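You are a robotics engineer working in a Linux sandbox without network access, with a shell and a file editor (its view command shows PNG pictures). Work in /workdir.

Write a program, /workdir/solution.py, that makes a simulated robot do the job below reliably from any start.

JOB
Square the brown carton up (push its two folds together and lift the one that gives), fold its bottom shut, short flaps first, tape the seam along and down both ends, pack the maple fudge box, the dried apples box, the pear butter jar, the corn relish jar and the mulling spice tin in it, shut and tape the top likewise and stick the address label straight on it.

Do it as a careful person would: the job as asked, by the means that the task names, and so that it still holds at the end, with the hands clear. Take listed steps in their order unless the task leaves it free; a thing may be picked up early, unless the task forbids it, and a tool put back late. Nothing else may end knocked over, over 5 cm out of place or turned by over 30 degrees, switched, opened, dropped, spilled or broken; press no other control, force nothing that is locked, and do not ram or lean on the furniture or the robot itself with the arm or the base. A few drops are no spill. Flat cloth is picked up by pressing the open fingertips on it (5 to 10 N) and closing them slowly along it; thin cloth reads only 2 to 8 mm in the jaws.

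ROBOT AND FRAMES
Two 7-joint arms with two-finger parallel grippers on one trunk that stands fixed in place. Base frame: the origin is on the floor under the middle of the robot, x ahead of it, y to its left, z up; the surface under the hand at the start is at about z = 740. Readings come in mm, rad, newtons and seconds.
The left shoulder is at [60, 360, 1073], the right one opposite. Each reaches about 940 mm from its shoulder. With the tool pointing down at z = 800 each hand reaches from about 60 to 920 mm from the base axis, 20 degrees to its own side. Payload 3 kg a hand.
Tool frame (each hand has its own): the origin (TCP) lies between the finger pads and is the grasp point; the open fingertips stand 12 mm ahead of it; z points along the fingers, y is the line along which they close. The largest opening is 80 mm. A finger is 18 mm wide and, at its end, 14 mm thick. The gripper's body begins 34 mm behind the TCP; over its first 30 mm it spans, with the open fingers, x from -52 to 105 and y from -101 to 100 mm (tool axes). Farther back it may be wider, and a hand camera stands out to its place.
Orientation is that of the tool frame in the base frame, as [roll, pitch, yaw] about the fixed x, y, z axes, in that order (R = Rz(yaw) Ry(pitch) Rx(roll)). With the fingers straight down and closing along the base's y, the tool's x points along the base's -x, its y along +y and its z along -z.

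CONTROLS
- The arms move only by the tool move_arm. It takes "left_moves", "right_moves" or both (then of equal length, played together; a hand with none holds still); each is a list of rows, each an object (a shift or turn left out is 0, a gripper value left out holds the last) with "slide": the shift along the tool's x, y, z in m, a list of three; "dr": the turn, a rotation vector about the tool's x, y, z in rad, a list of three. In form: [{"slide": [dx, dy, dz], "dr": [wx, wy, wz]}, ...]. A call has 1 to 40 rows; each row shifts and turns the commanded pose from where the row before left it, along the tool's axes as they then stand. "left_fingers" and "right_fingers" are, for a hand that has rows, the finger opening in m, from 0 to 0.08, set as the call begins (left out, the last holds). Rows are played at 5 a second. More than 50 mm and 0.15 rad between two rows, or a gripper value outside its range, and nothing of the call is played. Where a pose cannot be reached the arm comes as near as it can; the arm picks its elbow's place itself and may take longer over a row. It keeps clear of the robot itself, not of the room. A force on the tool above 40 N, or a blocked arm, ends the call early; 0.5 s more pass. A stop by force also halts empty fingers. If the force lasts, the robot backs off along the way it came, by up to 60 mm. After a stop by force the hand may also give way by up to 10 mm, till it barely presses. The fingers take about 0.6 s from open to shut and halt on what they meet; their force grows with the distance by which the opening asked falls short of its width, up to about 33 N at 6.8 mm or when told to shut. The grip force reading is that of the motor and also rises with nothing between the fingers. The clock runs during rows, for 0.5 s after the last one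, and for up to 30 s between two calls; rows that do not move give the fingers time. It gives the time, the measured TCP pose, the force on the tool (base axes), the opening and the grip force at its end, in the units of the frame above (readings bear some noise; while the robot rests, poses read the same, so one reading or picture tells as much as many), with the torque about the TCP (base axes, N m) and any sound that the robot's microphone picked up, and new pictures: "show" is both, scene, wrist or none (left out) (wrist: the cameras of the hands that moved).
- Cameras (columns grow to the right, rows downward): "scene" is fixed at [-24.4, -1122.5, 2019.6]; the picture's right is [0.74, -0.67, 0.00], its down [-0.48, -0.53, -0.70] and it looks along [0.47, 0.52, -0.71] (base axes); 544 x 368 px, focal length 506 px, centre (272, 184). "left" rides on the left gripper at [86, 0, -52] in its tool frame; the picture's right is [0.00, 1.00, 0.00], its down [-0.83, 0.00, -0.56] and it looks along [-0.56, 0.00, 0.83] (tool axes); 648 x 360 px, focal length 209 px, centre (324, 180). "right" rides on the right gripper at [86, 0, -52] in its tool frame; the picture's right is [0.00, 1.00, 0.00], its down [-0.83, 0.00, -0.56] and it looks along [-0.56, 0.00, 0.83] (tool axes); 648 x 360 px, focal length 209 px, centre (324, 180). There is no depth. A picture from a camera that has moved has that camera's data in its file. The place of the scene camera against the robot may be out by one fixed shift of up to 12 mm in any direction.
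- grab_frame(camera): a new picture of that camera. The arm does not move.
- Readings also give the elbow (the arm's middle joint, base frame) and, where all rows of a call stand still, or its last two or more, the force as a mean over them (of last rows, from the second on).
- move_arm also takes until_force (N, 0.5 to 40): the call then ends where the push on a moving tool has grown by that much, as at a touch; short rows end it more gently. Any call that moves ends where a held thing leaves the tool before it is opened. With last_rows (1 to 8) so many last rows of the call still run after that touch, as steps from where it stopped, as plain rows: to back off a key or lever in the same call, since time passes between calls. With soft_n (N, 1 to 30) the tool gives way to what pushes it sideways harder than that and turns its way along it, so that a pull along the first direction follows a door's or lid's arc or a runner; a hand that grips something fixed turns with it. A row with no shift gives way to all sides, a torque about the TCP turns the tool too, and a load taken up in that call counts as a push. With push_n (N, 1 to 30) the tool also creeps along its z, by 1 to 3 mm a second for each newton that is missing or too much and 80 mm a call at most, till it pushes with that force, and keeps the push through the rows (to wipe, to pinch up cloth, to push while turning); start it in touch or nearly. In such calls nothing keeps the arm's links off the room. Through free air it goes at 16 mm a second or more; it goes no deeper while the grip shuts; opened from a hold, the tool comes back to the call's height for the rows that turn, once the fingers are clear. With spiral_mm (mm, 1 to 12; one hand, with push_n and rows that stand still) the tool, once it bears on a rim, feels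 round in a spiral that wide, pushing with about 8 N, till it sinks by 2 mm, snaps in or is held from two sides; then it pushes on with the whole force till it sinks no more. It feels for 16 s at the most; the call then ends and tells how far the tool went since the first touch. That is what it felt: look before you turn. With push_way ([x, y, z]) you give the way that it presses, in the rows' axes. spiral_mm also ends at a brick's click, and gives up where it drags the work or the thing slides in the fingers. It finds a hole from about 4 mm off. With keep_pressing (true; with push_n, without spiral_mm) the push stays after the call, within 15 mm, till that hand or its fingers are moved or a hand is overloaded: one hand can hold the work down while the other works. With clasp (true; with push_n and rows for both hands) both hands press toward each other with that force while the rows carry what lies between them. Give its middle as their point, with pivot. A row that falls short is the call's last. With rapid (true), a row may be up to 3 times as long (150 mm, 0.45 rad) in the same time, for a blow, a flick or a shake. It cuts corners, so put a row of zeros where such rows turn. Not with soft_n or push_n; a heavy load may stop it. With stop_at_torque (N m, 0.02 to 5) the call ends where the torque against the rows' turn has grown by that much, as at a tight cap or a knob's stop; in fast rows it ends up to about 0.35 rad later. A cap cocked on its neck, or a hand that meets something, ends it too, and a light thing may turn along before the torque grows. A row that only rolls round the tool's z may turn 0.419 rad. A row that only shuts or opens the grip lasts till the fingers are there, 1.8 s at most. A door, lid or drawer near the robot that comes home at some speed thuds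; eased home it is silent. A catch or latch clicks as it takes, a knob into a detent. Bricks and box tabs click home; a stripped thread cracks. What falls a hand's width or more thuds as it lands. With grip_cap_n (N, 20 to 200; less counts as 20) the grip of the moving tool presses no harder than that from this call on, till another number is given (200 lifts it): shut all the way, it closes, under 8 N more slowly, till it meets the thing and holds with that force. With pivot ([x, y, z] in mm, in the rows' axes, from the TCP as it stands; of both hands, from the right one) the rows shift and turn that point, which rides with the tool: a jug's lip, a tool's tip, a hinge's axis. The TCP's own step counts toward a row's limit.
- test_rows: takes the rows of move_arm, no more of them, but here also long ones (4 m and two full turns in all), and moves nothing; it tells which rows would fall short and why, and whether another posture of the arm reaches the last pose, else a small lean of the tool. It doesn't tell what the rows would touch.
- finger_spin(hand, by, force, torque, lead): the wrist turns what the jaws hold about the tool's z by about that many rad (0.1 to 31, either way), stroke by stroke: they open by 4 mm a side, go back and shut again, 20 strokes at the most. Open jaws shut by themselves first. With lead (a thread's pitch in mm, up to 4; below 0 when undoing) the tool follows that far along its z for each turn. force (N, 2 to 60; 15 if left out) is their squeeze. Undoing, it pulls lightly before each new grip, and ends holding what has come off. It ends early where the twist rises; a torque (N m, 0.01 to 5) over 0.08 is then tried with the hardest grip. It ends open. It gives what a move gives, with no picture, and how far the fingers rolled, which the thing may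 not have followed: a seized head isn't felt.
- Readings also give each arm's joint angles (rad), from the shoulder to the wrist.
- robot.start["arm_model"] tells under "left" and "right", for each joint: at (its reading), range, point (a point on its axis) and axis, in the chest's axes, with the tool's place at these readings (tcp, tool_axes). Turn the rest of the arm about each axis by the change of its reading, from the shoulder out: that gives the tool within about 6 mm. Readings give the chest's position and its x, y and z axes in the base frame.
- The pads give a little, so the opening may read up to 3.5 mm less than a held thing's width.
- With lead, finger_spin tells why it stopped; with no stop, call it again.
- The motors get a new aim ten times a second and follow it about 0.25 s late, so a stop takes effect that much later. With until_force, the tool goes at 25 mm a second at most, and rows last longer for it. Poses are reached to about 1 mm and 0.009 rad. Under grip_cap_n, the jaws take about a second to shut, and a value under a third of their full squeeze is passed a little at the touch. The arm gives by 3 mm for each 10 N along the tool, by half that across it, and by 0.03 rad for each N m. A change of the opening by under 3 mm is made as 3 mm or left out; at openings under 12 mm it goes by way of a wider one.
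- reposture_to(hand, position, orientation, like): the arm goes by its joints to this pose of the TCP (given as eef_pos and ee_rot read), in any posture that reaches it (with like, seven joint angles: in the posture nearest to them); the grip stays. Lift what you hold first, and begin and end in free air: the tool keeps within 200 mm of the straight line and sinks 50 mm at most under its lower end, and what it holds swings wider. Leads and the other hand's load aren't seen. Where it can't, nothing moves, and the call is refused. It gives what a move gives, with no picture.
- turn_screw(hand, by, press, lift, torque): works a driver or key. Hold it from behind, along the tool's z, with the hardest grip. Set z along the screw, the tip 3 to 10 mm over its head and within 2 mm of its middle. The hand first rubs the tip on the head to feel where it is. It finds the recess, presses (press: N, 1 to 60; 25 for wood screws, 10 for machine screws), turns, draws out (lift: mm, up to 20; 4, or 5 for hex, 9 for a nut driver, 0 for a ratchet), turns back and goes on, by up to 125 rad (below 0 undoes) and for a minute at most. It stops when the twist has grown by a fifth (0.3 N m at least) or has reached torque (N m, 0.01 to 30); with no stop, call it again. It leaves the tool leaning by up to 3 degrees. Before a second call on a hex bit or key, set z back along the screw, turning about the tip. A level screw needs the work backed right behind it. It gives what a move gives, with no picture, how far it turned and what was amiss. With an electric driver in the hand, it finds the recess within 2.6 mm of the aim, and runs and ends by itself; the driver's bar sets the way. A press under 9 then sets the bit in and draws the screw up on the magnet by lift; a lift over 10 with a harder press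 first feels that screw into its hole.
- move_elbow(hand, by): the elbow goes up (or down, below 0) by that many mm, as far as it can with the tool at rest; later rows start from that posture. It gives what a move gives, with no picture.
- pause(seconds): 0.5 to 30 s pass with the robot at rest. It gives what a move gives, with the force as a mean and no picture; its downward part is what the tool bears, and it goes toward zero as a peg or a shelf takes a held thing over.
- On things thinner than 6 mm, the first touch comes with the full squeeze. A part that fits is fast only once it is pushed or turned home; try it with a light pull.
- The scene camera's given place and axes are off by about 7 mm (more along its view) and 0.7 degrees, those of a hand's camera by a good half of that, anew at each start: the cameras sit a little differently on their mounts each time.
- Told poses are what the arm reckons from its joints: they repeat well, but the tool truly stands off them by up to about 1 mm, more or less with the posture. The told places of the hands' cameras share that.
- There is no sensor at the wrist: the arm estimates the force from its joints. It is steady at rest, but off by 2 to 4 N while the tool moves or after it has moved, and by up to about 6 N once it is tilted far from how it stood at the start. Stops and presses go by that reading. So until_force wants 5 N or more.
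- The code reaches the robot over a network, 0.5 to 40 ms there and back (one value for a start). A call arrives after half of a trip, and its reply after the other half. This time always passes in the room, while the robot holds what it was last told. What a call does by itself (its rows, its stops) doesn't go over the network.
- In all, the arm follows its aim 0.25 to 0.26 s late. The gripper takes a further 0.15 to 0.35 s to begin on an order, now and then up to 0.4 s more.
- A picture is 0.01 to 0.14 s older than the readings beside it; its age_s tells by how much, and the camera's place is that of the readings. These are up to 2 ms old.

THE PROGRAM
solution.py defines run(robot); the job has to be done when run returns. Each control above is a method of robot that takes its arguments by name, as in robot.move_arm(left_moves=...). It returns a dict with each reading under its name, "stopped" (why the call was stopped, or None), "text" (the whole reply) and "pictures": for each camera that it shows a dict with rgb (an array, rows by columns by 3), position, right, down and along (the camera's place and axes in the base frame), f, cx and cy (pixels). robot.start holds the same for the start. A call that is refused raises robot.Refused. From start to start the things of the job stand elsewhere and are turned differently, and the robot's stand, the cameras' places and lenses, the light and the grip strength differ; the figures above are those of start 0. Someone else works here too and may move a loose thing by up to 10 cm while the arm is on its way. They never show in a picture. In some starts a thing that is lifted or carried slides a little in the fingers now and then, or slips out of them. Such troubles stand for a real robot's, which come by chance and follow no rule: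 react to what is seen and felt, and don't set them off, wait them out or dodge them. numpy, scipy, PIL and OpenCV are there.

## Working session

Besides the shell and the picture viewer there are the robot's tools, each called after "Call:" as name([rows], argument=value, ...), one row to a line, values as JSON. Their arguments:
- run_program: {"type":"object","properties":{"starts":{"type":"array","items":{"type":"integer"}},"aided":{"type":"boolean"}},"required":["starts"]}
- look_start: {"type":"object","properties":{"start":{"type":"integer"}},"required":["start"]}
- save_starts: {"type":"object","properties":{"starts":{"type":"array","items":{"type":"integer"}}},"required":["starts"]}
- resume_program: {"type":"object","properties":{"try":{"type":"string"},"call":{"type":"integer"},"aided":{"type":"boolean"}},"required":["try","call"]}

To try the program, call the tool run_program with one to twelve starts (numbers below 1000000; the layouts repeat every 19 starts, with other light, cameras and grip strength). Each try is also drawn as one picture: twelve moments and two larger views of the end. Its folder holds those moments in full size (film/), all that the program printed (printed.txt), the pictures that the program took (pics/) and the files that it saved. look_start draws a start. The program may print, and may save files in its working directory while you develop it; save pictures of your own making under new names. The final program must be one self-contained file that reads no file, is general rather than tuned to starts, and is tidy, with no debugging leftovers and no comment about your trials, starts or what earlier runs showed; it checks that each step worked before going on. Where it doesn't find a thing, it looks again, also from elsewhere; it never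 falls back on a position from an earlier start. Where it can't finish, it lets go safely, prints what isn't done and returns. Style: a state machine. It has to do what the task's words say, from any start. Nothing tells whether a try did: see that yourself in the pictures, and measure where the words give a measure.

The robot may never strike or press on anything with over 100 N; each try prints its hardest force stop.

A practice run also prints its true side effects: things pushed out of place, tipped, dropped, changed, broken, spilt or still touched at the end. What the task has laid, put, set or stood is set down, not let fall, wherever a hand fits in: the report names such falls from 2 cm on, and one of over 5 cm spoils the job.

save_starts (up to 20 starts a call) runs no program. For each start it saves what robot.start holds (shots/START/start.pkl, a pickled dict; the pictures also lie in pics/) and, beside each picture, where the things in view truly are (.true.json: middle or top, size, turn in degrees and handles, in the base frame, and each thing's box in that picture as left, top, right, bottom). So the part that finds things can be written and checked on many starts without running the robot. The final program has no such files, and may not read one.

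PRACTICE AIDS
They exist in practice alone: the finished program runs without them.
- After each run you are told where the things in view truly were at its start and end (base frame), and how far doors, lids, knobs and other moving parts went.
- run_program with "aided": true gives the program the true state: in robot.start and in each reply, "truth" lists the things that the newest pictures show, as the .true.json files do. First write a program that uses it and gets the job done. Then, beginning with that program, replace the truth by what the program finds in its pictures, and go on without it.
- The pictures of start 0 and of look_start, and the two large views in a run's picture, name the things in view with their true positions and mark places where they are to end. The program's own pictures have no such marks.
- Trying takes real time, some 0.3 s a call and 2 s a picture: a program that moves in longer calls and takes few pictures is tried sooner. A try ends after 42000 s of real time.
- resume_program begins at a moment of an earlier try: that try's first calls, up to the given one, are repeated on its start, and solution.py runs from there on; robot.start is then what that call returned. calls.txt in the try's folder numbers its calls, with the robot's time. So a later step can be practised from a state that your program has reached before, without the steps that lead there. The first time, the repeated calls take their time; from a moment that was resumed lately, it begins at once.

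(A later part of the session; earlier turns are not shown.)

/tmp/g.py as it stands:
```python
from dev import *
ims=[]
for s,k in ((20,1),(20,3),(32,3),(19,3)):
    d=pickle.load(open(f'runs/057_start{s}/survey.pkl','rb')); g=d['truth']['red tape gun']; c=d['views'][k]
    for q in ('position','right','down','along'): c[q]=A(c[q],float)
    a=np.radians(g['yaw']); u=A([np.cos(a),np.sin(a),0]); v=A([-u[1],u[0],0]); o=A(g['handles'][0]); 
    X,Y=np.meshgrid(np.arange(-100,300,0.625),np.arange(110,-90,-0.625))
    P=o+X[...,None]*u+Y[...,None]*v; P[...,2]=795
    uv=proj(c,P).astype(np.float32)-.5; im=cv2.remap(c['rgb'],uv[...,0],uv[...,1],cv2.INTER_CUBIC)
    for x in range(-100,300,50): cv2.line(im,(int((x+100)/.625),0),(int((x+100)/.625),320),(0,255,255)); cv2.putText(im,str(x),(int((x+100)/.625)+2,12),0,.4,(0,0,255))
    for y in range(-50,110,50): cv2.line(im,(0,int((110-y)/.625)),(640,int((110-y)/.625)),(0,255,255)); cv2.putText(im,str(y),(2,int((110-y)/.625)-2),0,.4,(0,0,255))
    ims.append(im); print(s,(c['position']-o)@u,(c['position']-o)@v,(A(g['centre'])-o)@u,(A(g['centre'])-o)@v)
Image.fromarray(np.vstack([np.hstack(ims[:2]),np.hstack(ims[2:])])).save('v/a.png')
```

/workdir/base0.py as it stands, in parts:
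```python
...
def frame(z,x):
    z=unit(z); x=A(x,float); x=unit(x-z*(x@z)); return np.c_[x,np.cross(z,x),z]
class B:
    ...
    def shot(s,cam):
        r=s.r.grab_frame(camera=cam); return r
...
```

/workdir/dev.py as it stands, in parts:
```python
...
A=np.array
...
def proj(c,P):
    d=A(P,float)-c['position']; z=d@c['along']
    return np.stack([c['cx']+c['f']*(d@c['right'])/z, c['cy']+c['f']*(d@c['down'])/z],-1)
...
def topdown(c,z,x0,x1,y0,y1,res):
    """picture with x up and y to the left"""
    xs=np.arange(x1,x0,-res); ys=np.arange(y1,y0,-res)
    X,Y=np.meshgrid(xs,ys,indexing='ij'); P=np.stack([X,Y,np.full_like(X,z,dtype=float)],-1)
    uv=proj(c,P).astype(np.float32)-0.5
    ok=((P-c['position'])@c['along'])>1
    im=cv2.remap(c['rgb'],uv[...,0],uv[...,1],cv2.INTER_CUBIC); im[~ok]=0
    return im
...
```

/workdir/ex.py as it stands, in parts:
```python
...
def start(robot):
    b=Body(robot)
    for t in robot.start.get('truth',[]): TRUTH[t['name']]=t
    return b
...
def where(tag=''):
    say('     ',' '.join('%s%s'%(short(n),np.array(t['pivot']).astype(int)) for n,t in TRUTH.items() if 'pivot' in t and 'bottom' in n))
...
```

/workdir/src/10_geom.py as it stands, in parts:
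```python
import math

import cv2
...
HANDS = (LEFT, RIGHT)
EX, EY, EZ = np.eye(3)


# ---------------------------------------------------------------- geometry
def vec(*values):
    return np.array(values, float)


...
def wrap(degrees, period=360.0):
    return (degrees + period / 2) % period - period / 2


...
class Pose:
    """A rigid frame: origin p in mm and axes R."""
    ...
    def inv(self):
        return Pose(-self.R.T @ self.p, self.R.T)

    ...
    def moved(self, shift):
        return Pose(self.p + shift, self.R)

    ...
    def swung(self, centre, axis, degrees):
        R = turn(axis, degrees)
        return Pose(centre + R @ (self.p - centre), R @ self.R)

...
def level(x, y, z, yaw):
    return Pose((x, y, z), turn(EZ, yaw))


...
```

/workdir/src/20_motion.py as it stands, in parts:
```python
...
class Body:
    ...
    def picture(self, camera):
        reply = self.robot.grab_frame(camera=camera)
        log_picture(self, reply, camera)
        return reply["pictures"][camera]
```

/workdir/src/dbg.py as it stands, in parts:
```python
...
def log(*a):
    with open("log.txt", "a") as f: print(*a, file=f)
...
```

View /workdir/v/a.png

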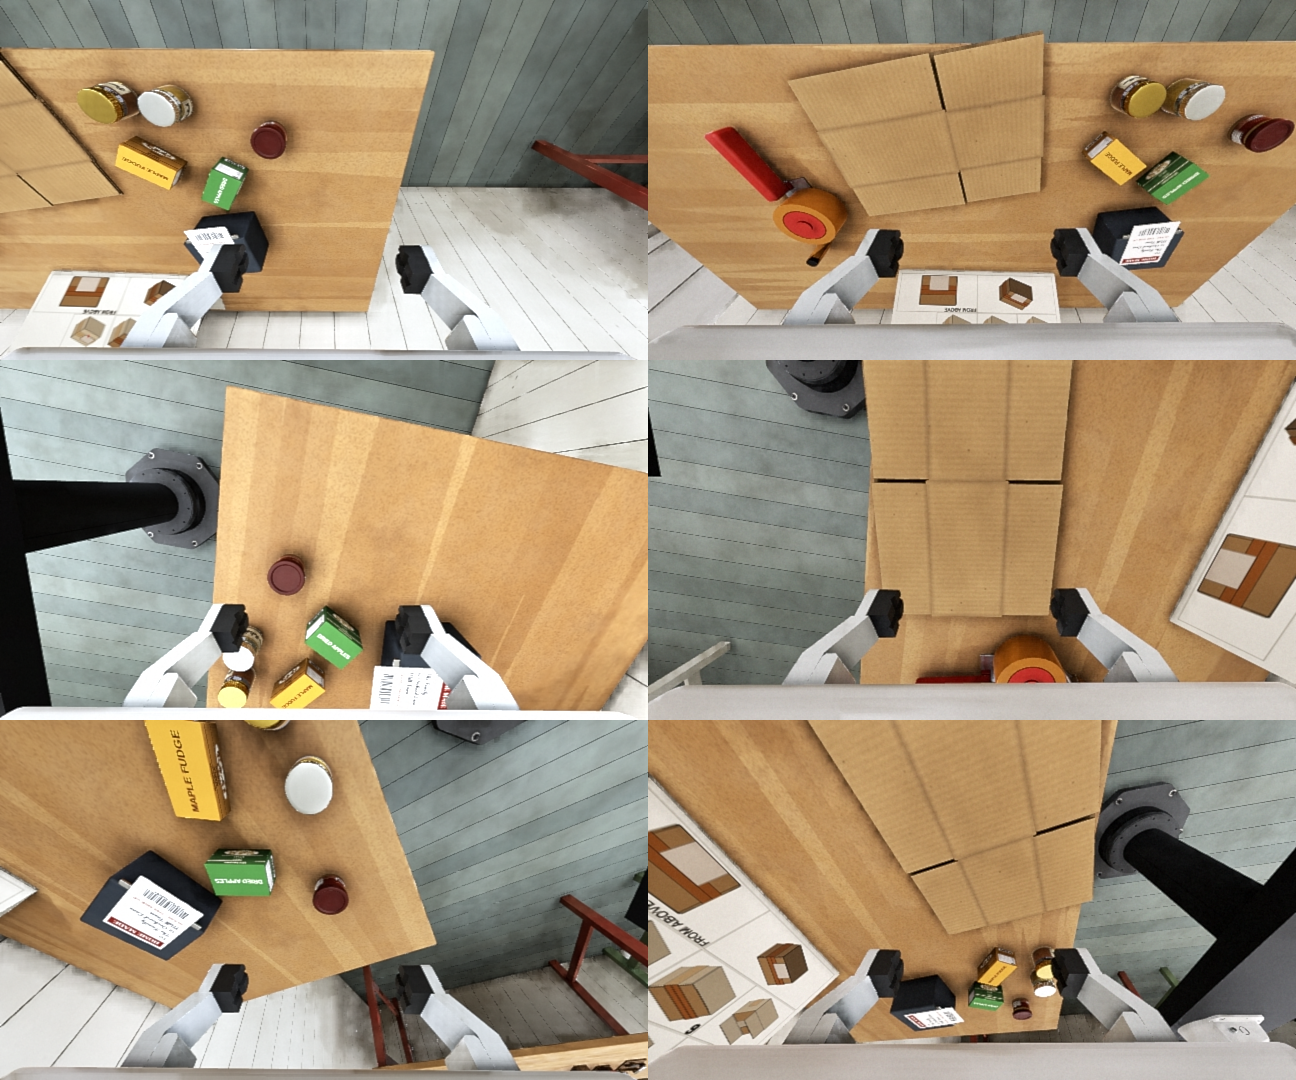

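```bash
cd /workdir && rm v/a.png; python3 - < /tmp/g.py
```

```text
20 -170.21413892446273 354.53958440518835 94.28958728428486 17.043289874881154
20 -22.707565026525117 296.8491982313008 94.28958728428486 17.043289874881154
32 -37.81063295514345 217.41286998595882 93.41924528925749 18.271415095321526
19 20.73058982636725 256.02463288803074 93.79451211566553 16.840115705786328
```

View /workdir/v/a.png

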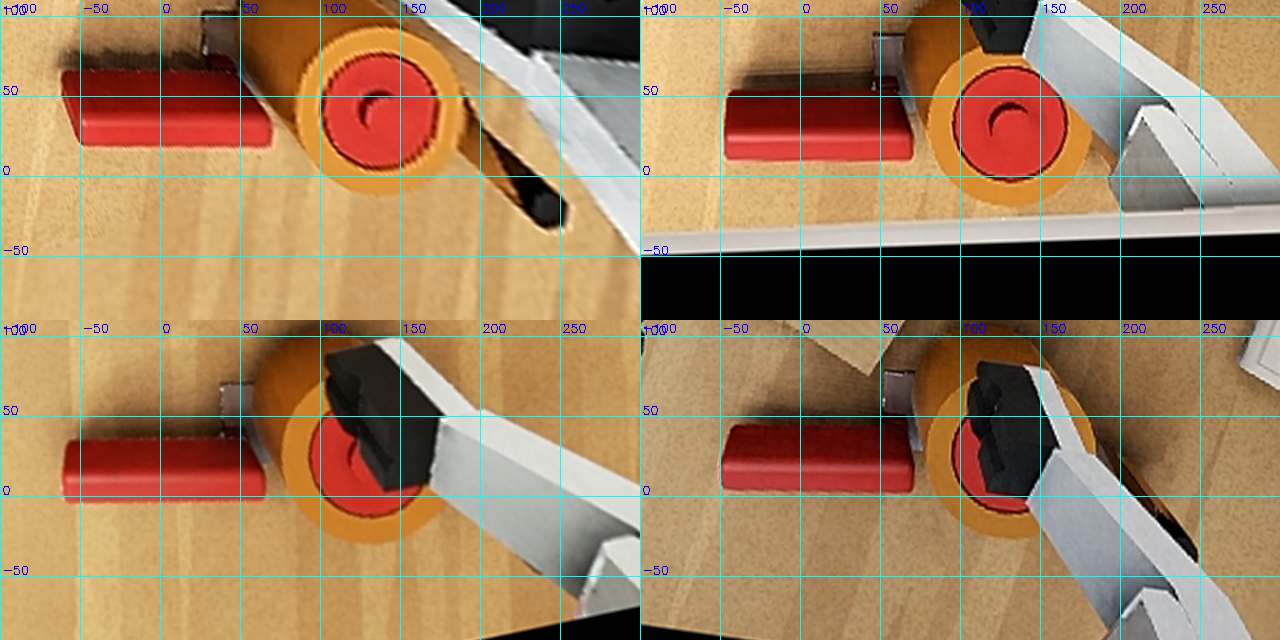

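```bash
cd /workdir && cat > /tmp/p.py <<'EOF'
from dev import *
ims=[]
for s in (19,20,27,32):
    d=pickle.load(open(f'runs/057_start{s}/survey.pkl','rb')); st=pickle.load(open(f'shots/0/start.pkl','rb'))
    for h in ('left','right'):
        V=[v for v in d['views'] if v['hand']==h]
        m=np.max([v['rgb'] for v in V],0)
        ims.append(np.hstack([cv2.resize(m[205:315,a:a+105],None,fx=3,fy=3,interpolation=cv2.INTER_NEAREST) for a in ((175,) if h=='left' else (370,))]))
        v=V[0]; p,R=v['tool']; print(R.T@(A(v['position'])-p), (R.T@A([v['right'],v['down'],v['along']]).T).round(4).tolist())
Image.fromarray(np.vstack([np.hstack(ims[:4]),np.hstack(ims[4:])])).save('v/a.png')
EOF
rm v/a.png; python3 - < /tmp/p.py
```

```text
[ 85.30344368   0.62225513 -51.92759666] [[0.0003, -0.8263, -0.5634], [1.0, 0.0013, -0.0013], [0.0018, -0.5634, 0.8263]]
[ 87.19982983   0.41409412 -52.60017304] [[-0.0002, -0.8263, -0.5633], [1.0, 0.0004, -0.0012], [0.0013, -0.5633, 0.8263]]
[ 86.20045898  -0.72781252 -51.80030077] [[-0.0016, -0.8271, -0.5621], [1.0, -0.001, -0.0014], [0.0006, -0.5621, 0.8271]]
[ 83.19983016   0.41413485 -48.50017272] [[-0.002, -0.8267, -0.5627], [1.0, -0.0018, -0.0011], [-0.0001, -0.5627, 0.8267]]
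[ 84.39962639   0.9547472  -49.99961524] [[-0.0017, -0.8268, -0.5626], [1.0, -0.002, -0.0001], [-0.0011, -0.5626, 0.8268]]
[ 8.86986284e+01  2.84194265e-02 -5.08775247e+01] [[-0.0, -0.8276, -0.5613], [1.0, -0.0013, 0.0018], [-0.0022, -0.5613, 0.8276]]
[ 86.90063666   1.01773931 -51.90061228] [[0.001, -0.8264, -0.5633], [1.0, 0.0006, 0.001], [-0.0006, -0.5633, 0.8264]]
[ 86.79968843  -0.58273425 -52.79966391] [[0.0011, -0.8264, -0.5631], [1.0, 0.0008, 0.0009], [-0.0004, -0.5631, 0.8264]]
```

View /workdir/v/a.png

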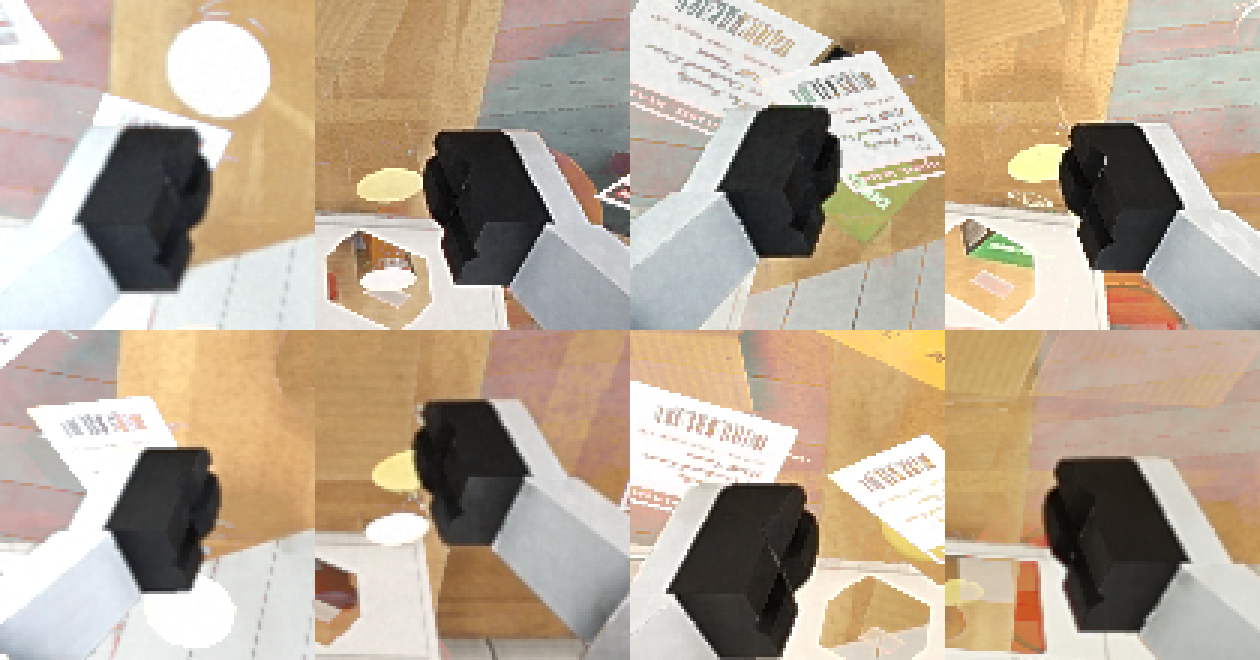

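```bash
cd /workdir && cat > /tmp/ba.py <<'EOF'
from dev import *
from scipy import ndimage, optimize
from scipy.spatial.transform import Rotation as Rot
import itertools,time
def pads(V):
    m=np.max([v['rgb'].max(2) for v in V],0).astype(float); out=[]
    lab,n=ndimage.label(ndimage.binary_opening(m<85,iterations=2))
    for u in (232,416):
        best=None
        for i in range(1,n+1):
            ys,xs=np.nonzero(lab==i)
            if 700<len(ys)<3200 and abs(xs.mean()-u)<35 and abs(ys.mean()-268)<35:
                w=ndimage.binary_fill_holes(lab==i); ys,xs=np.nonzero(w); best=(xs.mean()+.5,ys.mean()+.5,len(xs))
        out.append(best)
    return out
def cam(v,d):
    R=A([v['right'],v['down'],v['along']]).T
    return A(v['position'])+R@d[:3], R@Rot.from_rotvec(np.radians(d[3:])).as_matrix()
def rays(v,uv,d):
    p,R=cam(v,d); r=np.c_[(uv-[v['cx'],v['cy']])/v['f'],np.ones(len(uv))]@R.T
    return p,r/np.linalg.norm(r,axis=1,keepdims=True)
def epi(a,b,ua,ub,da,db):
    p,r=rays(a,ua,da); q,s=rays(b,ub,db); n=np.cross(r,s); nn=np.linalg.norm(n,axis=1); t=q-p
    la=(np.cross(t,s)*n).sum(1)/nn**2; lb=(np.cross(t,r)*n).sum(1)/nn**2
    return (n@t)/nn/np.hypot(la,lb)*209,la,lb,p+r*la[:,None]
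sift=cv2.SIFT_create(contrastThreshold=0.015)
for f in sorted(glob.glob('runs/*/survey.pkl')):
    d=pickle.load(open(f,'rb')); V=d['views']; t0=time.time()
    F=[]
    for v in V:
        for q in ('position','right','down','along'): v[q]=A(v[q],float)
        o=topdown(v,760,450,1150,-850,450,1.0); g=cv2.cvtColor(o,cv2.COLOR_RGB2GRAY)
        k,de=sift.detectAndCompute(g,None); P=A([(1150-x.pt[1],450-x.pt[0],760) for x in k]); uv=proj(v,P)
        ok=(uv[:,0]>5)&(uv[:,0]<643)&(uv[:,1]>5)&(uv[:,1]<310)&~((uv[:,1]>220)&(abs(abs(uv[:,0]-324)-130)<75))
        F.append((uv[ok],de[ok],P[ok]))
    M=[]; z=np.zeros(6)
    for i,j in itertools.combinations(range(len(V)),2):
        D=np.linalg.norm(F[i][2][:,None]-F[j][2][None],axis=2)<70
        m=cv2.BFMatcher().knnMatch(F[i][1],F[j][1],2,mask=D.astype(np.uint8)); m=[x[0] for x in m if len(x)==2 and x[0].distance<0.7*x[1].distance and x[0].distance<260]
        if not m: continue
        ua=F[i][0][[x.queryIdx for x in m]]; ub=F[j][0][[x.trainIdx for x in m]]
        e,la,lb,P=epi(V[i],V[j],ua,ub,z,z); ok=(abs(e)<10)&(la>100)&(lb>100)
        if ok.any(): M.append((i,j,ua[ok],ub[ok]))
    idx=lambda v:slice(0,6) if v['hand']=='left' else slice(6,12)
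    def res(x): return np.concatenate([epi(V[i],V[j],a,b,x[idx(V[i])],x[idx(V[j])])[0] for i,j,a,b in M]+[x/np.tile([8,8,8,1,1,1],2)*.4])
    x=np.zeros(12)
    for s in (3,1,.4): r=optimize.least_squares(res,x,loss='cauchy',f_scale=s); x=r.x
    e=res(x)[:-12]; sd=np.sqrt(np.diag(np.linalg.inv(r.jac.T@r.jac)))*.35
    print(f[5:16],len(e),(abs(e)<.7).sum(),round(np.median(abs(e)),2),round(time.time()-t0,1))
    for h in ('left','right'):
        W=[v for v in V if v['hand']==h]; v=W[0]; pd=pads(W); p,r=rays(v,A(pd)[:,:2],x[idx(v)]); T,R=v['tool']; p=R.T@(p-T); r=r@R
        Q=p+r*((A([-47,47])-p[1])/r[:,1])[:,None]; Q2=p+r*((0-p[0])/r[:,0])[:,None]
        print('  ',x[idx(v)].round(2),sd[idx(v)].round(2),Q2.round(1).tolist())
EOF
python3 - < /tmp/ba.py
```

```text
057_start19 603 463 0.19 4.1
   [-1.38  2.03 -0.21 -0.01 -0.47  0.  ] [0.47 0.87 1.06 0.09 0.09 0.06] [[0.0, -44.2, -2.2], [0.0, 45.0, -2.2]]
   [-2.46 -2.21 -8.8  -0.23 -0.53  0.2 ] [0.2  0.6  1.18 0.05 0.03 0.05] [[0.0, -46.3, -0.9], [0.0, 45.5, -1.2]]
057_start20 1099 893 0.11 6.7
   [ 1.97  0.85 -4.65  0.34  0.1   0.26] [0.76 0.9  1.16 0.13 0.13 0.06] [[0.0, -45.0, 3.8], [0.0, 44.1, 4.0]]
   [ -5.33  -4.11 -12.66   0.3   -0.03   0.4 ] [0.14 0.45 1.05 0.03 0.03 0.04] [[0.0, -44.3, 3.4], [0.0, 45.0, 3.4]]
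057_start27 798 612 0.17 2.6
   [  1.51  -3.01 -12.7   -0.08  -0.16  -0.34] [0.42 0.48 0.88 0.09 0.07 0.04] [[0.0, -43.8, 2.0], [0.0, 46.1, 1.8]]
   [-2.41  6.57 -9.03 -0.15 -0.01  0.38] [0.2  0.49 0.9  0.06 0.03 0.03] [[0.0, -45.0, 4.0], [0.0, 45.7, 3.6]]
057_start32 868 689 0.11 2.9
   [ 0.68 -3.24  4.83 -0.4  -0.09  0.01] [0.37 0.4  0.74 0.06 0.06 0.04] [[0.0, -44.6, 1.5], [0.0, 46.9, 1.5]]
   [ 3.32  0.91  5.99 -0.03  0.04  0.23] [0.13 0.43 0.89 0.04 0.02 0.03] [[0.0, -46.1, 1.2], [0.0, 45.1, 1.3]]
```

```bash
cd /workdir && cat > src/30_vision.py <<'EOF'


# ---------------------------------------------------------------- solids

class Solid:
    """A convex outline, drawn out from low to high along the z of its frame."""

    def __init__(self, frame, outline, low, high):
        count = len(outline)
        self.corners = frame @ np.vstack([np.c_[outline, np.full(count, z)] for z in (low, high)])
        along = np.roll(outline, -1, 0) - outline
        sides = np.c_[along[:, 1], -along[:, 0], np.zeros(count)]
        sides /= np.linalg.norm(sides, axis=1, keepdims=True)
        self.normals = np.vstack([sides, -EZ, EZ]) @ frame.R.T
        self.offsets = (self.corners @ self.normals.T).max(0)
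        i = np.arange(count)
        j = (i + 1) % count
        self.ends = np.vstack([np.c_[i, j], np.c_[i, j] + count, np.c_[j, j + count]])
        self.faces = np.vstack([np.c_[i, 0 * i + count], np.c_[i, 0 * i + count + 1], np.c_[i, j]])

    def edges(self, eye, spacing):
        """Points on the edges that show from the eye, and their directions."""
        facing = (self.normals @ eye > self.offsets)[self.faces]
        sharp = (self.normals[self.faces[:, 0]] * self.normals[self.faces[:, 1]]).sum(1) < 0.7
        shown = (facing[:, 0] != facing[:, 1]) | (facing.all(1) & sharp)
        points, ways = [np.empty((0, 3))], [np.empty((0, 3))]
        for a, b in self.corners[self.ends[shown]]:
            length = np.linalg.norm(b - a)
            if length > 4:
                count = max(1, round(length / spacing))
                points.append(a + np.outer((np.arange(count) + 0.5) / count, b - a))
                ways.append(np.tile((b - a) / length, (count, 1)))
        return np.vstack(points), np.vstack(ways)

    def hides(self, eye, points):
        """Which of the points lie in or behind this solid, seen from the eye."""
        rate = (points - eye) @ self.normals.T
        share = (self.offsets - 0.3 - self.normals @ eye) / np.where(rate == 0, 1e-9, rate)
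        enter = np.where(rate < 0, share, 0).max(1)
        leave = np.where(rate >= 0, share, 1).min(1)
        return enter < np.minimum(leave, 1)

    def distance(self, points):
        """How far the points are outside, at least; below zero inside."""
        return (points @ self.normals.T - self.offsets).max(-1)


def block(low, high, frame=Pose()):
    low, high = np.minimum(low, high), np.maximum(low, high)
    outline = [(low[0], low[1]), (high[0], low[1]), (high[0], high[1]), (low[0], high[1])]
    return Solid(frame, np.array(outline, float), low[2], high[2])


def drum(x, y, radius, low, high, frame=Pose()):
    angles = np.linspace(0, 2 * math.pi, 24, endpoint=False)
    return Solid(frame, np.c_[np.cos(angles), np.sin(angles)] * radius + (x, y), low, high)


def hand_solids(opening, frame=Pose()):
    """The gripper: pads, fingers, body, the box on its back and the camera."""
    half = opening / 2
    parts = [((-10, s * half, -12), (10, s * (half + 15), 12)) for s in (1, -1)]
    parts += [((-11, s * half, -38), (11, s * (half + 28), -10)) for s in (1, -1)]
    parts += [((-18, -102, -58), (18, 102, -36)), ((-31, -102, -102), (31, 102, -58)),
              ((-52, -15, -82), (-28, 15, -48)), ((75, -16, -106), (112, 16, -52))]
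    return [block(low, high, frame) for low, high in parts]


# ---------------------------------------------------------------- pictures

WOOD = vec(205, 155, 95)
WAYS = 12


class View:
    """One picture, with the place of its camera."""

    def __init__(self, picture, mount=Pose(), gain=1.0):
        R = np.column_stack([picture[key] for key in ("right", "down", "along")])
        self.frame = Pose(picture["position"], Rotation.from_matrix(R).as_matrix()) @ mount
        self.f, self.centre = picture["f"], vec(picture["cx"], picture["cy"]) - 0.5
        self.rgb = np.asarray(picture["rgb"], np.float32) * np.float32(gain)
        self.free = np.zeros(self.rgb.shape[:2], np.uint8)
        self.free[2:-2, 2:-2] = 1
        self.maps = {}

    def pixels(self, points):
        local = (points - self.frame.p) @ self.frame.R
        depth = local[..., 2:]
        uv = local[..., :2] / np.maximum(depth, 5) * self.f + self.centre
        return np.where(depth > 5, uv, -1000)

    def rays(self, uv):
        local = np.c_[(uv - self.centre) / self.f, np.ones(len(uv))]
        return local / np.linalg.norm(local, axis=1, keepdims=True) @ self.frame.R.T

    def cover(self, solids):
        """Takes the pixels that these solids fill out of the picture."""
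        for solid in solids:
            a, b = solid.corners[solid.ends.T]
            uv = self.pixels(np.vstack([a + (b - a) * t for t in np.linspace(0, 1, 9)]))
            uv = np.clip(uv[uv[:, 0] != -1000], -5000, 5000)
            if len(uv) > 2:
                hull = cv2.convexHull(uv.astype(np.int32))
                cv2.fillConvexPoly(self.free, hull, 0)
                cv2.polylines(self.free, [hull], True, 0, 7)

    def read(self, image, points):
        """The image's values where a grid of points shows."""
        uv = self.pixels(points).astype(np.float32)
        return cv2.remap(image, uv[..., 0], uv[..., 1], cv2.INTER_LINEAR)

    def tones(self):
        """Brightness, redness and blueness, as logarithms against the wood."""
        if "tones" not in self.maps:
            r, g, b = np.moveaxis(np.log((self.rgb + 20) / (WOOD + 20)), 2, 0)
            self.maps["tones"] = np.dstack([(r + 2 * g + b) / 4, r - g, b - g]).astype(np.float32)
        return self.maps["tones"]

    def edge_maps(self, spread):
        """For each direction, how clearly an edge runs within spread pixels."""
        if spread not in self.maps:
            if spread:
                size = np.ones((2 * spread + 1,) * 2, np.uint8)
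                maps = [cv2.GaussianBlur(cv2.dilate(m, size), (0, 0), 0.6 * spread)
                        for m in self.edge_maps(0)]
            else:
                steps = np.array([self.steps(math.pi * k / WAYS) for k in range(WAYS)])
                clear = np.maximum(steps - 0.6 * np.roll(steps, WAYS // 2, 0), 0)
                maps = np.tanh(np.log1p(clear / (3 * np.median(steps) + 0.002)) / 2) * self.free
            self.maps[spread] = np.array(maps, np.float32)
        return self.maps[spread]

    def steps(self, angle):
        x, y = np.meshgrid(np.arange(-6, 7), np.arange(-6, 7))
        along = x * math.cos(angle) + y * math.sin(angle)
        across = y * math.cos(angle) - x * math.sin(angle)
        kernel = across * np.exp(-along ** 2 / 12 - across ** 2 / 1.3)
        change = cv2.filter2D(self.tones(), -1, kernel / (kernel * across).sum())
        return np.sqrt(change ** 2 @ np.float32([1, 2, 2]))


def table_grid(xs, ys, z):
    x, y = np.meshgrid(xs, ys, indexing="ij")
    return np.dstack([x, y, np.full(x.shape, z)]).astype(float)


# ---------------------------------------------------------------- camera mounts

PAD_MIDDLE = vec(0, 5.2, 1.7)


def find_pads(views, guesses):
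    """The middles of the black pads: what stays dark in all of a hand's pictures."""
    brightest = np.max([view.rgb.max(2) for view in views], 0)
    dark = ndimage.binary_opening(brightest < 0.42 * np.median(brightest), iterations=2)
    labels, count = ndimage.label(ndimage.binary_fill_holes(dark))
    blobs = [np.argwhere(labels == i + 1)[:, ::-1] for i in range(count)]
    middles = [blob.mean(0) for blob in blobs if 800 < len(blob) < 2800]
    found = [[m for m in middles if np.linalg.norm(m - guess) < 45] for guess in guesses]
    return np.vstack(found) if all(len(near) == 1 for near in found) else None


def table_features(view):
    """Corner features of the table top, rectified so that they match between views."""
    grid = table_grid(np.arange(450, 1150), np.arange(-850, 450), TABLE + 15)
    grey = view.read(np.clip(view.rgb.mean(2), 0, 255), grid).astype(np.uint8)
    free = view.read(cv2.erode(view.free, np.ones((9, 9), np.uint8)), grid)
    keys, codes = cv2.SIFT_create(2500, contrastThreshold=0.015).detectAndCompute(grey, free)
    spots = np.array([(450 + key.pt[1], key.pt[0] - 850, TABLE + 15) for key in keys])
    return spots.reshape(-1, 3), codes


def find_mount(views, tool, opening):
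    """How a hand's camera truly sits against its told place; tool is at the first view."""
    pads = np.array([tool @ ((PAD_MIDDLE + (0, opening / 2, 0)) * (1, s, 1)) for s in (-1, 1)])
    seen = find_pads(views, views[0].pixels(pads))
    if seen is None:
        return None
    features = [table_features(view) for view in views]
    pairs = []
    for i, j in itertools.combinations(range(len(views)), 2):
        (a, a_codes), (b, b_codes) = features[i], features[j]
        if min(len(a), len(b)) < 10:
            continue
        near = (spatial.distance.cdist(a, b) < 60).astype(np.uint8)
        matches = [m[0] for m in cv2.BFMatcher().knnMatch(a_codes, b_codes, 2, mask=near)
                   if len(m) == 2 and m[0].distance < min(260, 0.7 * m[1].distance)]
        if matches:
            pairs.append([(views[k].frame, views[k].rays(views[k].pixels(spots)) @ views[k].frame.R)
                          for k, spots in ((i, a[[m.queryIdx for m in matches]]),
                                           (j, b[[m.trainIdx for m in matches]]))])

    def mount_of(x):
        return Pose(x[:3], Rotation.from_rotvec(np.radians(x[3:])).as_matrix())

    def misfit(x):
        mount = mount_of(x)
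        local = (views[0].frame @ mount).inv() @ pads
        off = local[:, :2] / local[:, 2:] * views[0].f + views[0].centre - seen
        parts = [4 * off.ravel(), x[:3] / 10, x[3:] / 0.3]
        for (a, a_rays), (b, b_rays) in pairs:
            a, b = a @ mount, b @ mount
            normal = np.cross(a_rays @ a.R.T, b_rays @ b.R.T)
            gap = normal @ (b.p - a.p) / np.linalg.norm(normal, axis=1)
            parts.append(np.sign(gap) * np.sqrt(0.3 * np.log1p((gap / tolerance) ** 2)))
        return np.concatenate(parts)

    x = np.zeros(6)
    for tolerance in (20, 3, 1):
        x = optimize.least_squares(misfit, x).x
    return mount_of(x)


# ---------------------------------------------------------------- fitting shapes

def outline(solids, frame, view, spacing, screens=()):
    """The visible edge points of a shape, in its own frame, and their ways in the picture."""
    eye = frame.inv() @ view.frame.p
    points, ways = map(np.vstack, zip(*(solid.edges(eye, spacing) for solid in solids)))
    shown = np.ones(len(points), bool)
    for solid in (*solids, *screens):
        shown &= ~solid.hides(eye, points)
    points, ways = points[shown], ways[shown]
    run = view.pixels(frame @ (points + ways)) - view.pixels(frame @ points)
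    return points, np.round(np.arctan2(run[:, 1], run[:, 0]) * WAYS / math.pi).astype(int) % WAYS


def support(view, points, ways, spread):
    """Edge strength at rows of points, and which of them are in sight."""
    maps = view.edge_maps(spread)
    height, width = view.free.shape
    uv = np.clip(view.pixels(points), 0, (width - 1, height - 1)).astype(np.float32)
    u, v = uv[..., 0], uv[..., 1]
    strength = cv2.remap(maps.reshape(-1, width), u, v + np.float32(ways * height), cv2.INTER_LINEAR)
    sight = cv2.remap(view.free, u, v, cv2.INTER_NEAREST)
    return strength * sight, sight


def edge_score(solids, frame, views, spacing=6.0, screens=(), spread=0):
    """Mean edge strength on the shape's outline, and the length of it that is in sight."""
    total = count = 0.0
    for view in views:
        points, ways = outline(solids, frame, view, spacing, screens)
        if len(points):
            strength, sight = support(view, (frame @ points)[None], ways, spread)
            total, count = total + strength.sum(), count + sight.sum()
    return total / max(count, 1), count * spacing


def best_places(solids, frame, views, reach, step, turns, spread, spacing, keep=1):
    """The level places within reach of a frame where the shape's edges show best."""
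    offsets = np.arange(-reach, reach + step / 2, step)
    shifts = table_grid(offsets, offsets, 0).reshape(-1, 1, 3)
    scores = np.zeros((len(turns), len(shifts)))
    for row, degrees in zip(scores, turns):
        turned = frame.swung(frame.p, EZ, degrees)
        count = np.full(len(shifts), 10.0)
        for view in views:
            points, ways = outline(solids, turned, view, spacing)
            if len(points):
                strength, sight = support(view, turned @ points + shifts, ways, spread)
                row += strength.sum(1)
                count += sight.sum(1)
        row /= np.maximum(count, 0.85 * count[len(shifts) // 2])
    cube = scores.reshape(len(turns), len(offsets), len(offsets))
    peaks = np.flatnonzero(cube == ndimage.maximum_filter(cube, 3))
    peaks = peaks[np.argsort(-scores.flat[peaks])][:keep]
    return [frame.swung(frame.p, EZ, turns[k // len(shifts)]).moved(shifts[k % len(shifts), 0])
            for k in peaks]


def fit(solids, frame, views, reach, swing, spacing=6.0, keep=4):
    """Searches reach mm and swing degrees round a frame; gives the best frame and its score."""
    radius = max(np.linalg.norm(solid.corners[:, :2], axis=1).max() for solid in solids)
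    per_mm = math.degrees(1 / radius)

    def turns(span, step):
        return np.arange(-math.ceil(span / step), math.ceil(span / step) + 1) * step

    step = 3.0 if reach < 50 else 5.0
    results = []
    for place in best_places(solids, frame, views, math.ceil(reach / step) * step, step,
                             turns(swing, 1.5 * step * per_mm), 2, 2 * spacing, keep):
        for fine, spread in ((1.25, 1), (0.4, 0)):
            span = min(swing, 4 * fine * per_mm)
            place, = best_places(solids, place, views, 4 * fine, fine,
                                 turns(span, 1.34 * fine * per_mm), spread, spacing)
        results.append((place, edge_score(solids, place, views, spacing)[0]))
    return max(results, key=lambda result: result[1])
EOF
python3 - <<'EOF'
s=open('/workdir/src/10_geom.py').read()
s=s.replace("import math\n","import itertools\nimport math\n").replace("import ndimage, optimize","import ndimage, optimize, spatial").replace("EX, EY, EZ = np.eye(3)\n","EX, EY, EZ = np.eye(3)\nTABLE = 740.0\n")
open('/workdir/src/10_geom.py','w').write(s)
EOF
cat > vis.py <<'EOF'
import glob,pickle,time,sys
from PIL import Image
for f in sorted(glob.glob('/workdir/src/[1-4]*.py')): exec(compile(open(f).read(),f,'exec'))
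np.set_printoptions(precision=1,suppress=True,linewidth=200)
def survey(f):
    d=pickle.load(open(f,'rb')); out=[]; mounts={}
    for h in HANDS:
        P=[v for v in d['views'] if v['hand']==h]
        def mk(p,m=Pose(),g=1):
            v=View(p,m,g); v.cover(hand_solids(p['width'],Pose(*p['tool']))[:6]); return v
        V=[mk(p) for p in P]; m=find_mount(V,Pose(*P[0]['tool']),P[0]['width']); mounts[h]=m
        grid=table_grid(np.arange(600,900,6.),np.arange(-500,250,6.),TABLE)
        cols=[np.median(v.read(v.rgb,grid)[v.read(v.free,grid)>0],0) for v in V]
        g=WOOD/np.median(cols,0); d[h+'cols']=cols
        out+=[mk(p,m,g) for p in P]
    return out,d,mounts
def draw(v,solids,frame,im=None,col=(0,255,255),s=1):
    if im is None: im=cv2.resize(np.clip(v.rgb*(0.6+0.4*v.free[...,None]),0,255).astype(np.uint8),None,fx=s,fy=s,interpolation=cv2.INTER_CUBIC)
    p,_=outline(solids,frame,v,5)
    for u in (v.pixels(frame@p)+.5)*s-.5:
        x,y=np.round(u).astype(int)
        if 0<=x<im.shape[1] and 0<=y<im.shape[0]: im[y,x]=col
    return im
def save(ims,cols):
    ims=list(ims); ims+=[ims[0]*0]*(-len(ims)%cols)
    Image.fromarray(np.vstack([np.hstack(ims[k:k+cols]) for k in range(0,len(ims),cols)])).save('/workdir/v/a.png')
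EOF
cat > /tmp/a.py <<'EOF'
exec(open('vis.py').read())
S={'maple fudge box':[block((-42.5,-24,0),(42.5,24,36))],'dried apples box':[block((-37.5,-25,0),(37.5,25,44))],'pear butter jar':[drum(0,0,24,0,47)],'corn relish jar':[drum(0,0,24,0,47)],'mulling spice tin':[drum(0,0,27,0,40)],'address label':[block((-38,-57,74.8),(38,57,75))]}
for f in sorted(glob.glob('runs/*/survey.pkl')):
    t0=time.time(); V,d,M=survey(f); print(f,round(time.time()-t0,1),[(m.p,np.degrees(Rotation.from_matrix(m.R).as_rotvec()).round(2).tolist()) for m in M.values()]); print('   ',np.array(d['leftcols']).astype(int).tolist(),np.array(d['rightcols']).astype(int).tolist())
    for n,s in S.items():
        t=d['truth'][n]; F=level(*t['centre'][:2],740,t['yaw']); o=[]
        for W in (V[:1],V[1:2],V[2:3],V[:3],V[3:4]):
            G,q=fit(s,F,W,9,0 if len(s[0].corners)>8 else 6); o.append('%s %.1f %.2f'%((G.p-F.p)[:2],wrap(G.yaw-F.yaw),q))
        print('  ',n[:6],' | '.join(o))
EOF
python3 - < /tmp/a.py
```

```text
runs/057_start19/survey.pkl 1.5 [(array([-2.3, -0.9,  1.9]), [-0.12, -0.24, -0.12]), (array([-2.5, -2.9, -5.2]), [-0.12, -0.44, 0.0])]
    [[214, 179, 123], [200, 167, 115], [204, 170, 113]] [[180, 144, 96], [169, 137, 95], [183, 147, 101]]
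   maple  [1. 0.] 0.0 0.69 | [1.2 0.8] -1.9 0.74 | [ 0.5 -0.4] 0.0 0.71 | [1. 0.] 0.0 0.71 | [0.4 1.2] 0.0 0.78
   dried  [1.4 0.8] -1.4 0.76 | [1.6 0.8] 0.0 0.80 | [1.4 0. ] -0.7 0.73 | [1.4 0.4] -0.7 0.76 | [0.5 2.1] -2.2 0.79
   pear b [ 0.4 -0.4] 0.0 0.68 | [-1.8  0.7] 0.0 0.70 | [-1.2 -2.5] 0.0 0.76 | [-0.4 -1.2] 0.0 0.67 | [ 0.  -0.4] 0.0 0.68
   corn r [ 0.8 -0.4] 0.0 0.77 | [ 0.5 -0.4] 0.0 0.69 | [1.2 0. ] 0.0 0.70 | [ 0.8 -0.4] 0.0 0.72 | [-1.6  1.4] 0.0 0.70
   mullin [1.  0.4] 0.0 0.62 | [0.9 0.4] 0.0 0.75 | [ 1.4 -0.3] 0.0 0.63 | [1.  0.4] 0.0 0.66 | [-13.1   1.7] 0.0 0.59
   addres [-1.9  4.5] 0.1 0.82 | [-0.5 -1.8] 0.0 0.88 | [-0.8  0. ] -0.9 0.82 | [-0.8 -0.4] -0.4 0.82 | [0.9 1.3] -0.9 0.86
runs/057_start20/survey.pkl 1.8 [(array([ 3.1,  1.2, -7.6]), [0.16, -0.15, 0.39]), (array([ -6. ,  -3.8, -15.1]), [0.25, 0.07, 0.31])]
    [[182, 151, 98], [183, 153, 101], [174, 142, 90]] [[202, 163, 106], [205, 166, 111], [223, 180, 118]]
   maple  [ 0.9 -2.6] 0.0 0.69 | [ 0.  -2.6] 0.0 0.71 | [ 1.4 -1.2] 0.1 0.69 | [ 0.9 -2.2] 0.6 0.68 | [-0.4  0.8] 0.6 0.76
   dried  [ 0.  -1.4] -0.7 0.73 | [-0.9 -1.7] -1.5 0.80 | [0.4 0.4] 0.0 0.77 | [ 0.  -0.8] -0.7 0.72 | [-0.4  1.8] 1.4 0.83
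   pear b [-0.8 -1.4] 0.0 0.61 | [-2.9 -3.5] 0.0 0.72 | [-2.5 -0.4] 0.0 0.76 | [-0.8 -1.4] 0.0 0.64 | [-0.4  0.1] 0.0 0.68
   corn r [ 1.8 -3.5] 0.0 0.62 | [ 1.  -4.4] 0.0 0.63 | [ 1.4 -1.2] 0.0 0.62 | [ 1.2 -2.2] 0.0 0.60 | [1.4 1.4] 0.0 0.63
   mullin [ 1.4 -2.7] 0.0 0.57 | [ 1.2 -3.2] 0.0 0.61 | [ 0.5 -0.4] 0.0 0.56 | [ 1.  -0.8] 0.0 0.57 | [1.8 2.6] 0.0 0.64
   addres [ 0.9 -2.6] -1.0 0.86 | [ 1.2 -1.8] -0.4 0.81 | [ 2.5 -1.3] -1.4 0.84 | [ 1.2 -1.4] -0.5 0.82 | [0.9 3.4] 0.0 0.87
runs/057_start27/survey.pkl 1.6 [(array([ -0.3,  -3.2, -13.2]), [-0.15, 0.11, -0.5]), (array([ -3.2,   7.9, -10.4]), [-0.1, 0.12, 0.21])]
    [[199, 157, 102], [221, 176, 114], [185, 145, 91]] [[178, 136, 85], [181, 140, 91], [181, 139, 89]]
   maple  [0.9 1.6] -0.1 0.72 | [0.8 0.3] 0.0 0.69 | [0.5 0.9] 0.6 0.73 | [0.5 0.8] 0.6 0.71 | [-0.8  1.8] 0.7 0.75
   dried  [0.5 0.9] 0.0 0.81 | [-0.8  0.4] 1.4 0.77 | [0.  0.9] 0.0 0.77 | [0.  0.8] 0.0 0.78 | [-0.5  1.6] 0.7 0.79
   pear b [0.9 0.3] 0.0 0.61 | [-2.1  1. ] 0.0 0.67 | [-2.4  0.6] 0.0 0.82 | [-0.4  1.2] 0.0 0.65 | [-0.5  0.8] 0.0 0.68
   corn r [ 1.2 -0.4] 0.0 0.76 | [ 0.9 -0.9] 0.0 0.76 | [1.2 0. ] 0.0 0.76 | [0.9 0. ] 0.0 0.76 | [0.  1.4] 0.0 0.62
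   mullin [0.1 0. ] 0.0 0.65 | [0.  0.3] 0.0 0.67 | [0.1 0.2] 0.0 0.65 | [0. 0.] 0.0 0.66 | [-1.2  1.4] 0.0 0.60
   addres [-0.5 -1.2] -1.5 0.86 | [-0.4  0.9] -0.4 0.85 | [-0.4  0.9] -0.4 0.83 | [-0.4  0.5] -0.4 0.84 | [-0.8  3. ] 0.4 0.84
runs/057_start32/survey.pkl 1.6 [(array([-1. , -2.8,  6. ]), [-0.37, 0.13, -0.1]), (array([4.1, 1.1, 7.2]), [-0.01, -0.09, 0.34])]
    [[218, 174, 107], [193, 153, 92], [210, 165, 97]] [[194, 157, 97], [198, 161, 101], [190, 152, 95]]
   maple  [1.  0.8] -0.1 0.74 | [-0.8  1.2] 0.0 0.74 | [0.4 2.5] 0.7 0.76 | [0.  1.2] 0.6 0.73 | [1.2 0. ] -1.3 0.73
   dried  [0.4 0. ] 0.7 0.83 | [-0.5  0. ] 0.7 0.82 | [0.9 0.8] 3.6 0.76 | [0. 0.] 0.1 0.79 | [0.1 1.6] 4.3 0.75
   pear b [ 0.9 -0.1] 0.0 0.72 | [-0.8 -0.9] 0.0 0.65 | [0.9 1.2] 0.0 0.71 | [0.  0.8] 0.0 0.67 | [0.5 0.1] 0.0 0.68
   corn r [0.  1.2] 0.0 0.67 | [-1.2  1.6] 0.0 0.69 | [0.8 2.6] 0.0 0.60 | [-0.5  1.2] 0.0 0.64 | [-15.6 -15.6] 0.0 0.00
   mullin [ 1. -0.] 0.0 0.66 | [ 0.  -0.2] 0.0 0.65 | [3.  3.3] 0.0 0.61 | [0. 0.] 0.0 0.63 | [ -4.6 -12. ] 0.0 0.48
   addres [0. 0.] 0.0 0.85 | [-3.  -1.3] -1.0 0.86 | [0.  0.5] 0.0 0.90 | [0.8 0.8] 0.0 0.86 | [-0.9 -1.3] 0.0 0.86
```

```bash
cd /workdir && python3 - <<'EOF'
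s=open('src/30_vision.py').read()
a=s.index('def find_mount(views'); b=s.index('# ---------------------------------------------------------------- fitting shapes')
s=s[:a]+'''def matched_rays(views):
    """For each two views, their indices and the rays (camera axes) to features in both."""
    features = [table_features(view) for view in views]
    for i, j in itertools.combinations(range(len(views)), 2):
        (a, a_codes), (b, b_codes) = features[i], features[j]
        if min(len(a), len(b)) < 10:
            continue
        near = (spatial.distance.cdist(a, b) < 60).astype(np.uint8)
        matches = [m[0] for m in cv2.BFMatcher().knnMatch(a_codes, b_codes, 2, mask=near)
                   if len(m) == 2 and m[0].distance < min(260, 0.7 * m[1].distance)]
        if matches:
            spots = a[[m.queryIdx for m in matches]], b[[m.trainIdx for m in matches]]
            yield [(k, views[k].rays(views[k].pixels(p)) @ views[k].frame.R)
                   for k, p in zip((i, j), spots)]


def find_mounts(shots):
    """How the hands' cameras truly sit against their told places, or None.

    shots holds (hand, view, tool pose, opening). The pads fix where a camera is,
    features seen from two places fix how it is turned.
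    """
    views = [shot[1] for shot in shots]
    pads = {}
    for hand in HANDS:
        own = [shot for shot in shots if shot[0] == hand]
        _, view, tool, opening = own[0]
        places = tool @ ((PAD_MIDDLE + (0, opening / 2, 0)) * np.array([(1, -1, 1), (1, 1, 1)]))
        seen = find_pads([shot[1] for shot in own], view.pixels(places))
        if seen is None:
            return None
        pads[hand] = view, places, seen
    pairs = list(matched_rays(views))

    def mounts_of(x):
        return {hand: Pose(v[:3], Rotation.from_rotvec(np.radians(v[3:])).as_matrix())
                for hand, v in zip(HANDS, x.reshape(2, 6))}

    def misfit(x):
        mounts = mounts_of(x)
        frames = [view.frame @ mounts[hand] for hand, view, _, _ in shots]
        parts = [x / np.tile([10, 10, 10, 0.3, 0.3, 0.3], 2)]
        for hand, (view, places, seen) in pads.items():
            local = (view.frame @ mounts[hand]).inv() @ places
            parts.append(4 * (local[:, :2] / local[:, 2:] * view.f + view.centre - seen).ravel())
        for (i, a_rays), (j, b_rays) in pairs:
            normal = np.cross(a_rays @ frames[i].R.T, b_rays @ frames[j].R.T)
            gap = normal @ (frames[j].p - frames[i].p) / np.linalg.norm(normal, axis=1)
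            parts.append(np.sign(gap) * np.sqrt(0.3 * np.log1p((gap / tolerance) ** 2)))
        return np.concatenate(parts)

    x = np.zeros(12)
    for tolerance in (20, 3, 1):
        x = optimize.least_squares(misfit, x).x
    return mounts_of(x)


'''+s[b:]
open('src/30_vision.py','w').write(s)
s=open('vis.py').read()
a=s.index('def survey'); b=s.index('def draw')
s=s[:a]+'''def mk(p,m=Pose(),g=1):
    v=View(p,m,g); v.cover(hand_solids(p['width'],Pose(*p['tool']))[:6]); return v
def survey(f):
    d=pickle.load(open(f,'rb')); out=[]
    mounts=find_mounts([(p['hand'],mk(p),Pose(*p['tool']),p['width']) for p in d['views']])
    for h in HANDS:
        P=[v for v in d['views'] if v['hand']==h]; V=[mk(p) for p in P]
        grid=table_grid(np.arange(600,900,6.),np.arange(-500,250,6.),TABLE)
        cols=[np.median(v.read(v.rgb,grid)[v.read(v.free,grid)>0],0) for v in V]
        out+=[mk(p,mounts[h],WOOD/np.median(cols,0)) for p in P]
    return out,d,mounts
'''+s[b:]
open('vis.py','w').write(s)
EOF
cat > /tmp/a.py <<'EOF'
exec(open('vis.py').read())
S={'maple fudge box':[block((-42.5,-24,0),(42.5,24,36))],'dried apples box':[block((-37.5,-25,0),(37.5,25,44))],'corn relish jar':[drum(0,0,24,0,47)],'mulling spice tin':[drum(0,0,27,0,40)],'address label':[block((-38,-57,74.8),(38,57,75))]}
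for f in sorted(glob.glob('runs/*/survey.pkl')):
    t0=time.time(); V,d,M=survey(f); print(f,round(time.time()-t0,1),[(m.p,np.degrees(Rotation.from_matrix(m.R).as_rotvec()).round(2).tolist()) for m in M.values()])
    o=[]
    for W in (V[:1],V[1:2],V[2:3],V[3:4],V[5:6]):
        E=[]
        for n,s in S.items():
            t=d['truth'][n]; F=level(*t['centre'][:2],740,t['yaw']); G,q=fit(s,F,W,9,0 if len(s[0].corners)>8 else 6); E.append((G.p-F.p)[:2])
        o.append(str(np.median(E,0)))
    print('  ',' | '.join(o))
EOF
python3 - < /tmp/a.py
```

```text
runs/057_start19/survey.pkl 1.7 [(array([-2.2, -0.8,  1.9]), [-0.1, -0.27, -0.06]), (array([-2.4, -2.9, -5.2]), [-0.13, -0.46, 0.03])]
   [1.  0.4] | [0.9 0.4] | [ 0.8 -0.4] | [0.9 1.6] | [ 0.4 -1.2]
runs/057_start20/survey.pkl 1.7 [(array([ 2.8,  1.3, -7.6]), [0.18, -0.03, 0.31]), (array([ -5.8,  -3.8, -15. ]), [0.22, 0.01, 0.4])]
   [ 0.9 -1.8] | [ 1.6 -2.6] | [ 1.4 -0.4] | [1.4 2. ] | [1.  3.8]
runs/057_start27/survey.pkl 1.6 [(array([ -0.1,  -3.3, -13.3]), [-0.18, 0.05, -0.39]), (array([ -3. ,   7.9, -10.3]), [-0.1, 0.05, 0.31])]
   [0.4 0. ] | [-0.4  0. ] | [0.  0.8] | [0.  1.4] | [-0.4  3. ]
runs/057_start32/survey.pkl 1.5 [(array([-0.9, -2.8,  6. ]), [-0.35, 0.11, -0.01]), (array([4. , 1.1, 7.1]), [0.01, -0.05, 0.28])]
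   [0.4 0. ] | [-0.9  0. ] | [1.2 2.2] | [-1.6 -1.2] | [-0.1 -0.5]
```

```bash
cd /workdir && cat > /tmp/a.py <<'EOF'
exec(open('vis.py').read())
np.set_printoptions(precision=2)
H={'maple fudge box':(36,18),'dried apples box':(44,18),'pear butter jar':(47,14),'corn relish jar':(47,14),'mulling spice tin':(40,16),'address label':(75,30),'brown carton':(10,30),'red tape gun':(45,8)}
R={n:[] for n in H}; ims=[]
for f in sorted(glob.glob('runs/*/survey.pkl')):
    V,d,M=survey(f)
    for n,(h,r) in H.items():
        if n not in d['truth']: continue
        t=d['truth'][n]; c=t['handles'][0] if 'gun' in n else t['centre']; g=table_grid(np.linspace(-r,r,9)+c[0],np.linspace(-r,r,9)+c[1],740+h)
        for v in V:
            if v.read(v.free,g).all(): R[n].append(np.median(v.read(v.tones(),g).reshape(-1,3),0))
        if H[n][0]<50 and 'carton' not in n and 'gun' not in n:
            for v in (V[2],):
                u=v.pixels(vec(*c)).astype(int); im=np.pad(np.clip(v.rgb,0,255).astype(np.uint8),((60,60),(60,60),(0,0))); u=np.clip(u,0,(647,359)); ims.append(cv2.resize(im[u[1]+12:u[1]+108,u[0]+12:u[0]+108],None,fx=1.35,fy=1.35))
for n in H: print(n,len(R[n]),np.min(R[n],0),np.median(R[n],0),np.max(R[n],0))
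save(ims,10)
EOF
rm -f v/a.png; python3 - < /tmp/a.py
```

```text
maple fudge box 20 [ 0.04 -0.13 -0.41] [ 0.14 -0.02 -0.37] [ 0.22 -0.   -0.29]
dried apples box 18 [-0.18 -0.68 -0.22] [-0.13 -0.6  -0.16] [-0.01 -0.46 -0.06]
pear butter jar 11 [-0.32 -0.13 -0.36] [-0.17 -0.04 -0.31] [0.22 0.   0.  ]
corn relish jar 14 [ 0.14 -0.23  0.28] [ 0.32 -0.18  0.32] [ 0.52 -0.16  0.39]
mulling spice tin 18 [-1.    0.08  0.27] [-0.88  0.43  0.31] [-0.29  0.55  0.35]
address label 10 [ 0.4  -0.23  0.32] [ 0.45 -0.19  0.36] [ 0.55 -0.16  0.45]
brown carton 15 [-0.05 -0.03 -0.01] [ 0.01 -0.01  0.01] [0.11 0.01 0.04]
red tape gun 6 [-0.58  0.71  0.22] [-0.52  0.84  0.27] [-0.4   0.92  0.31]
```

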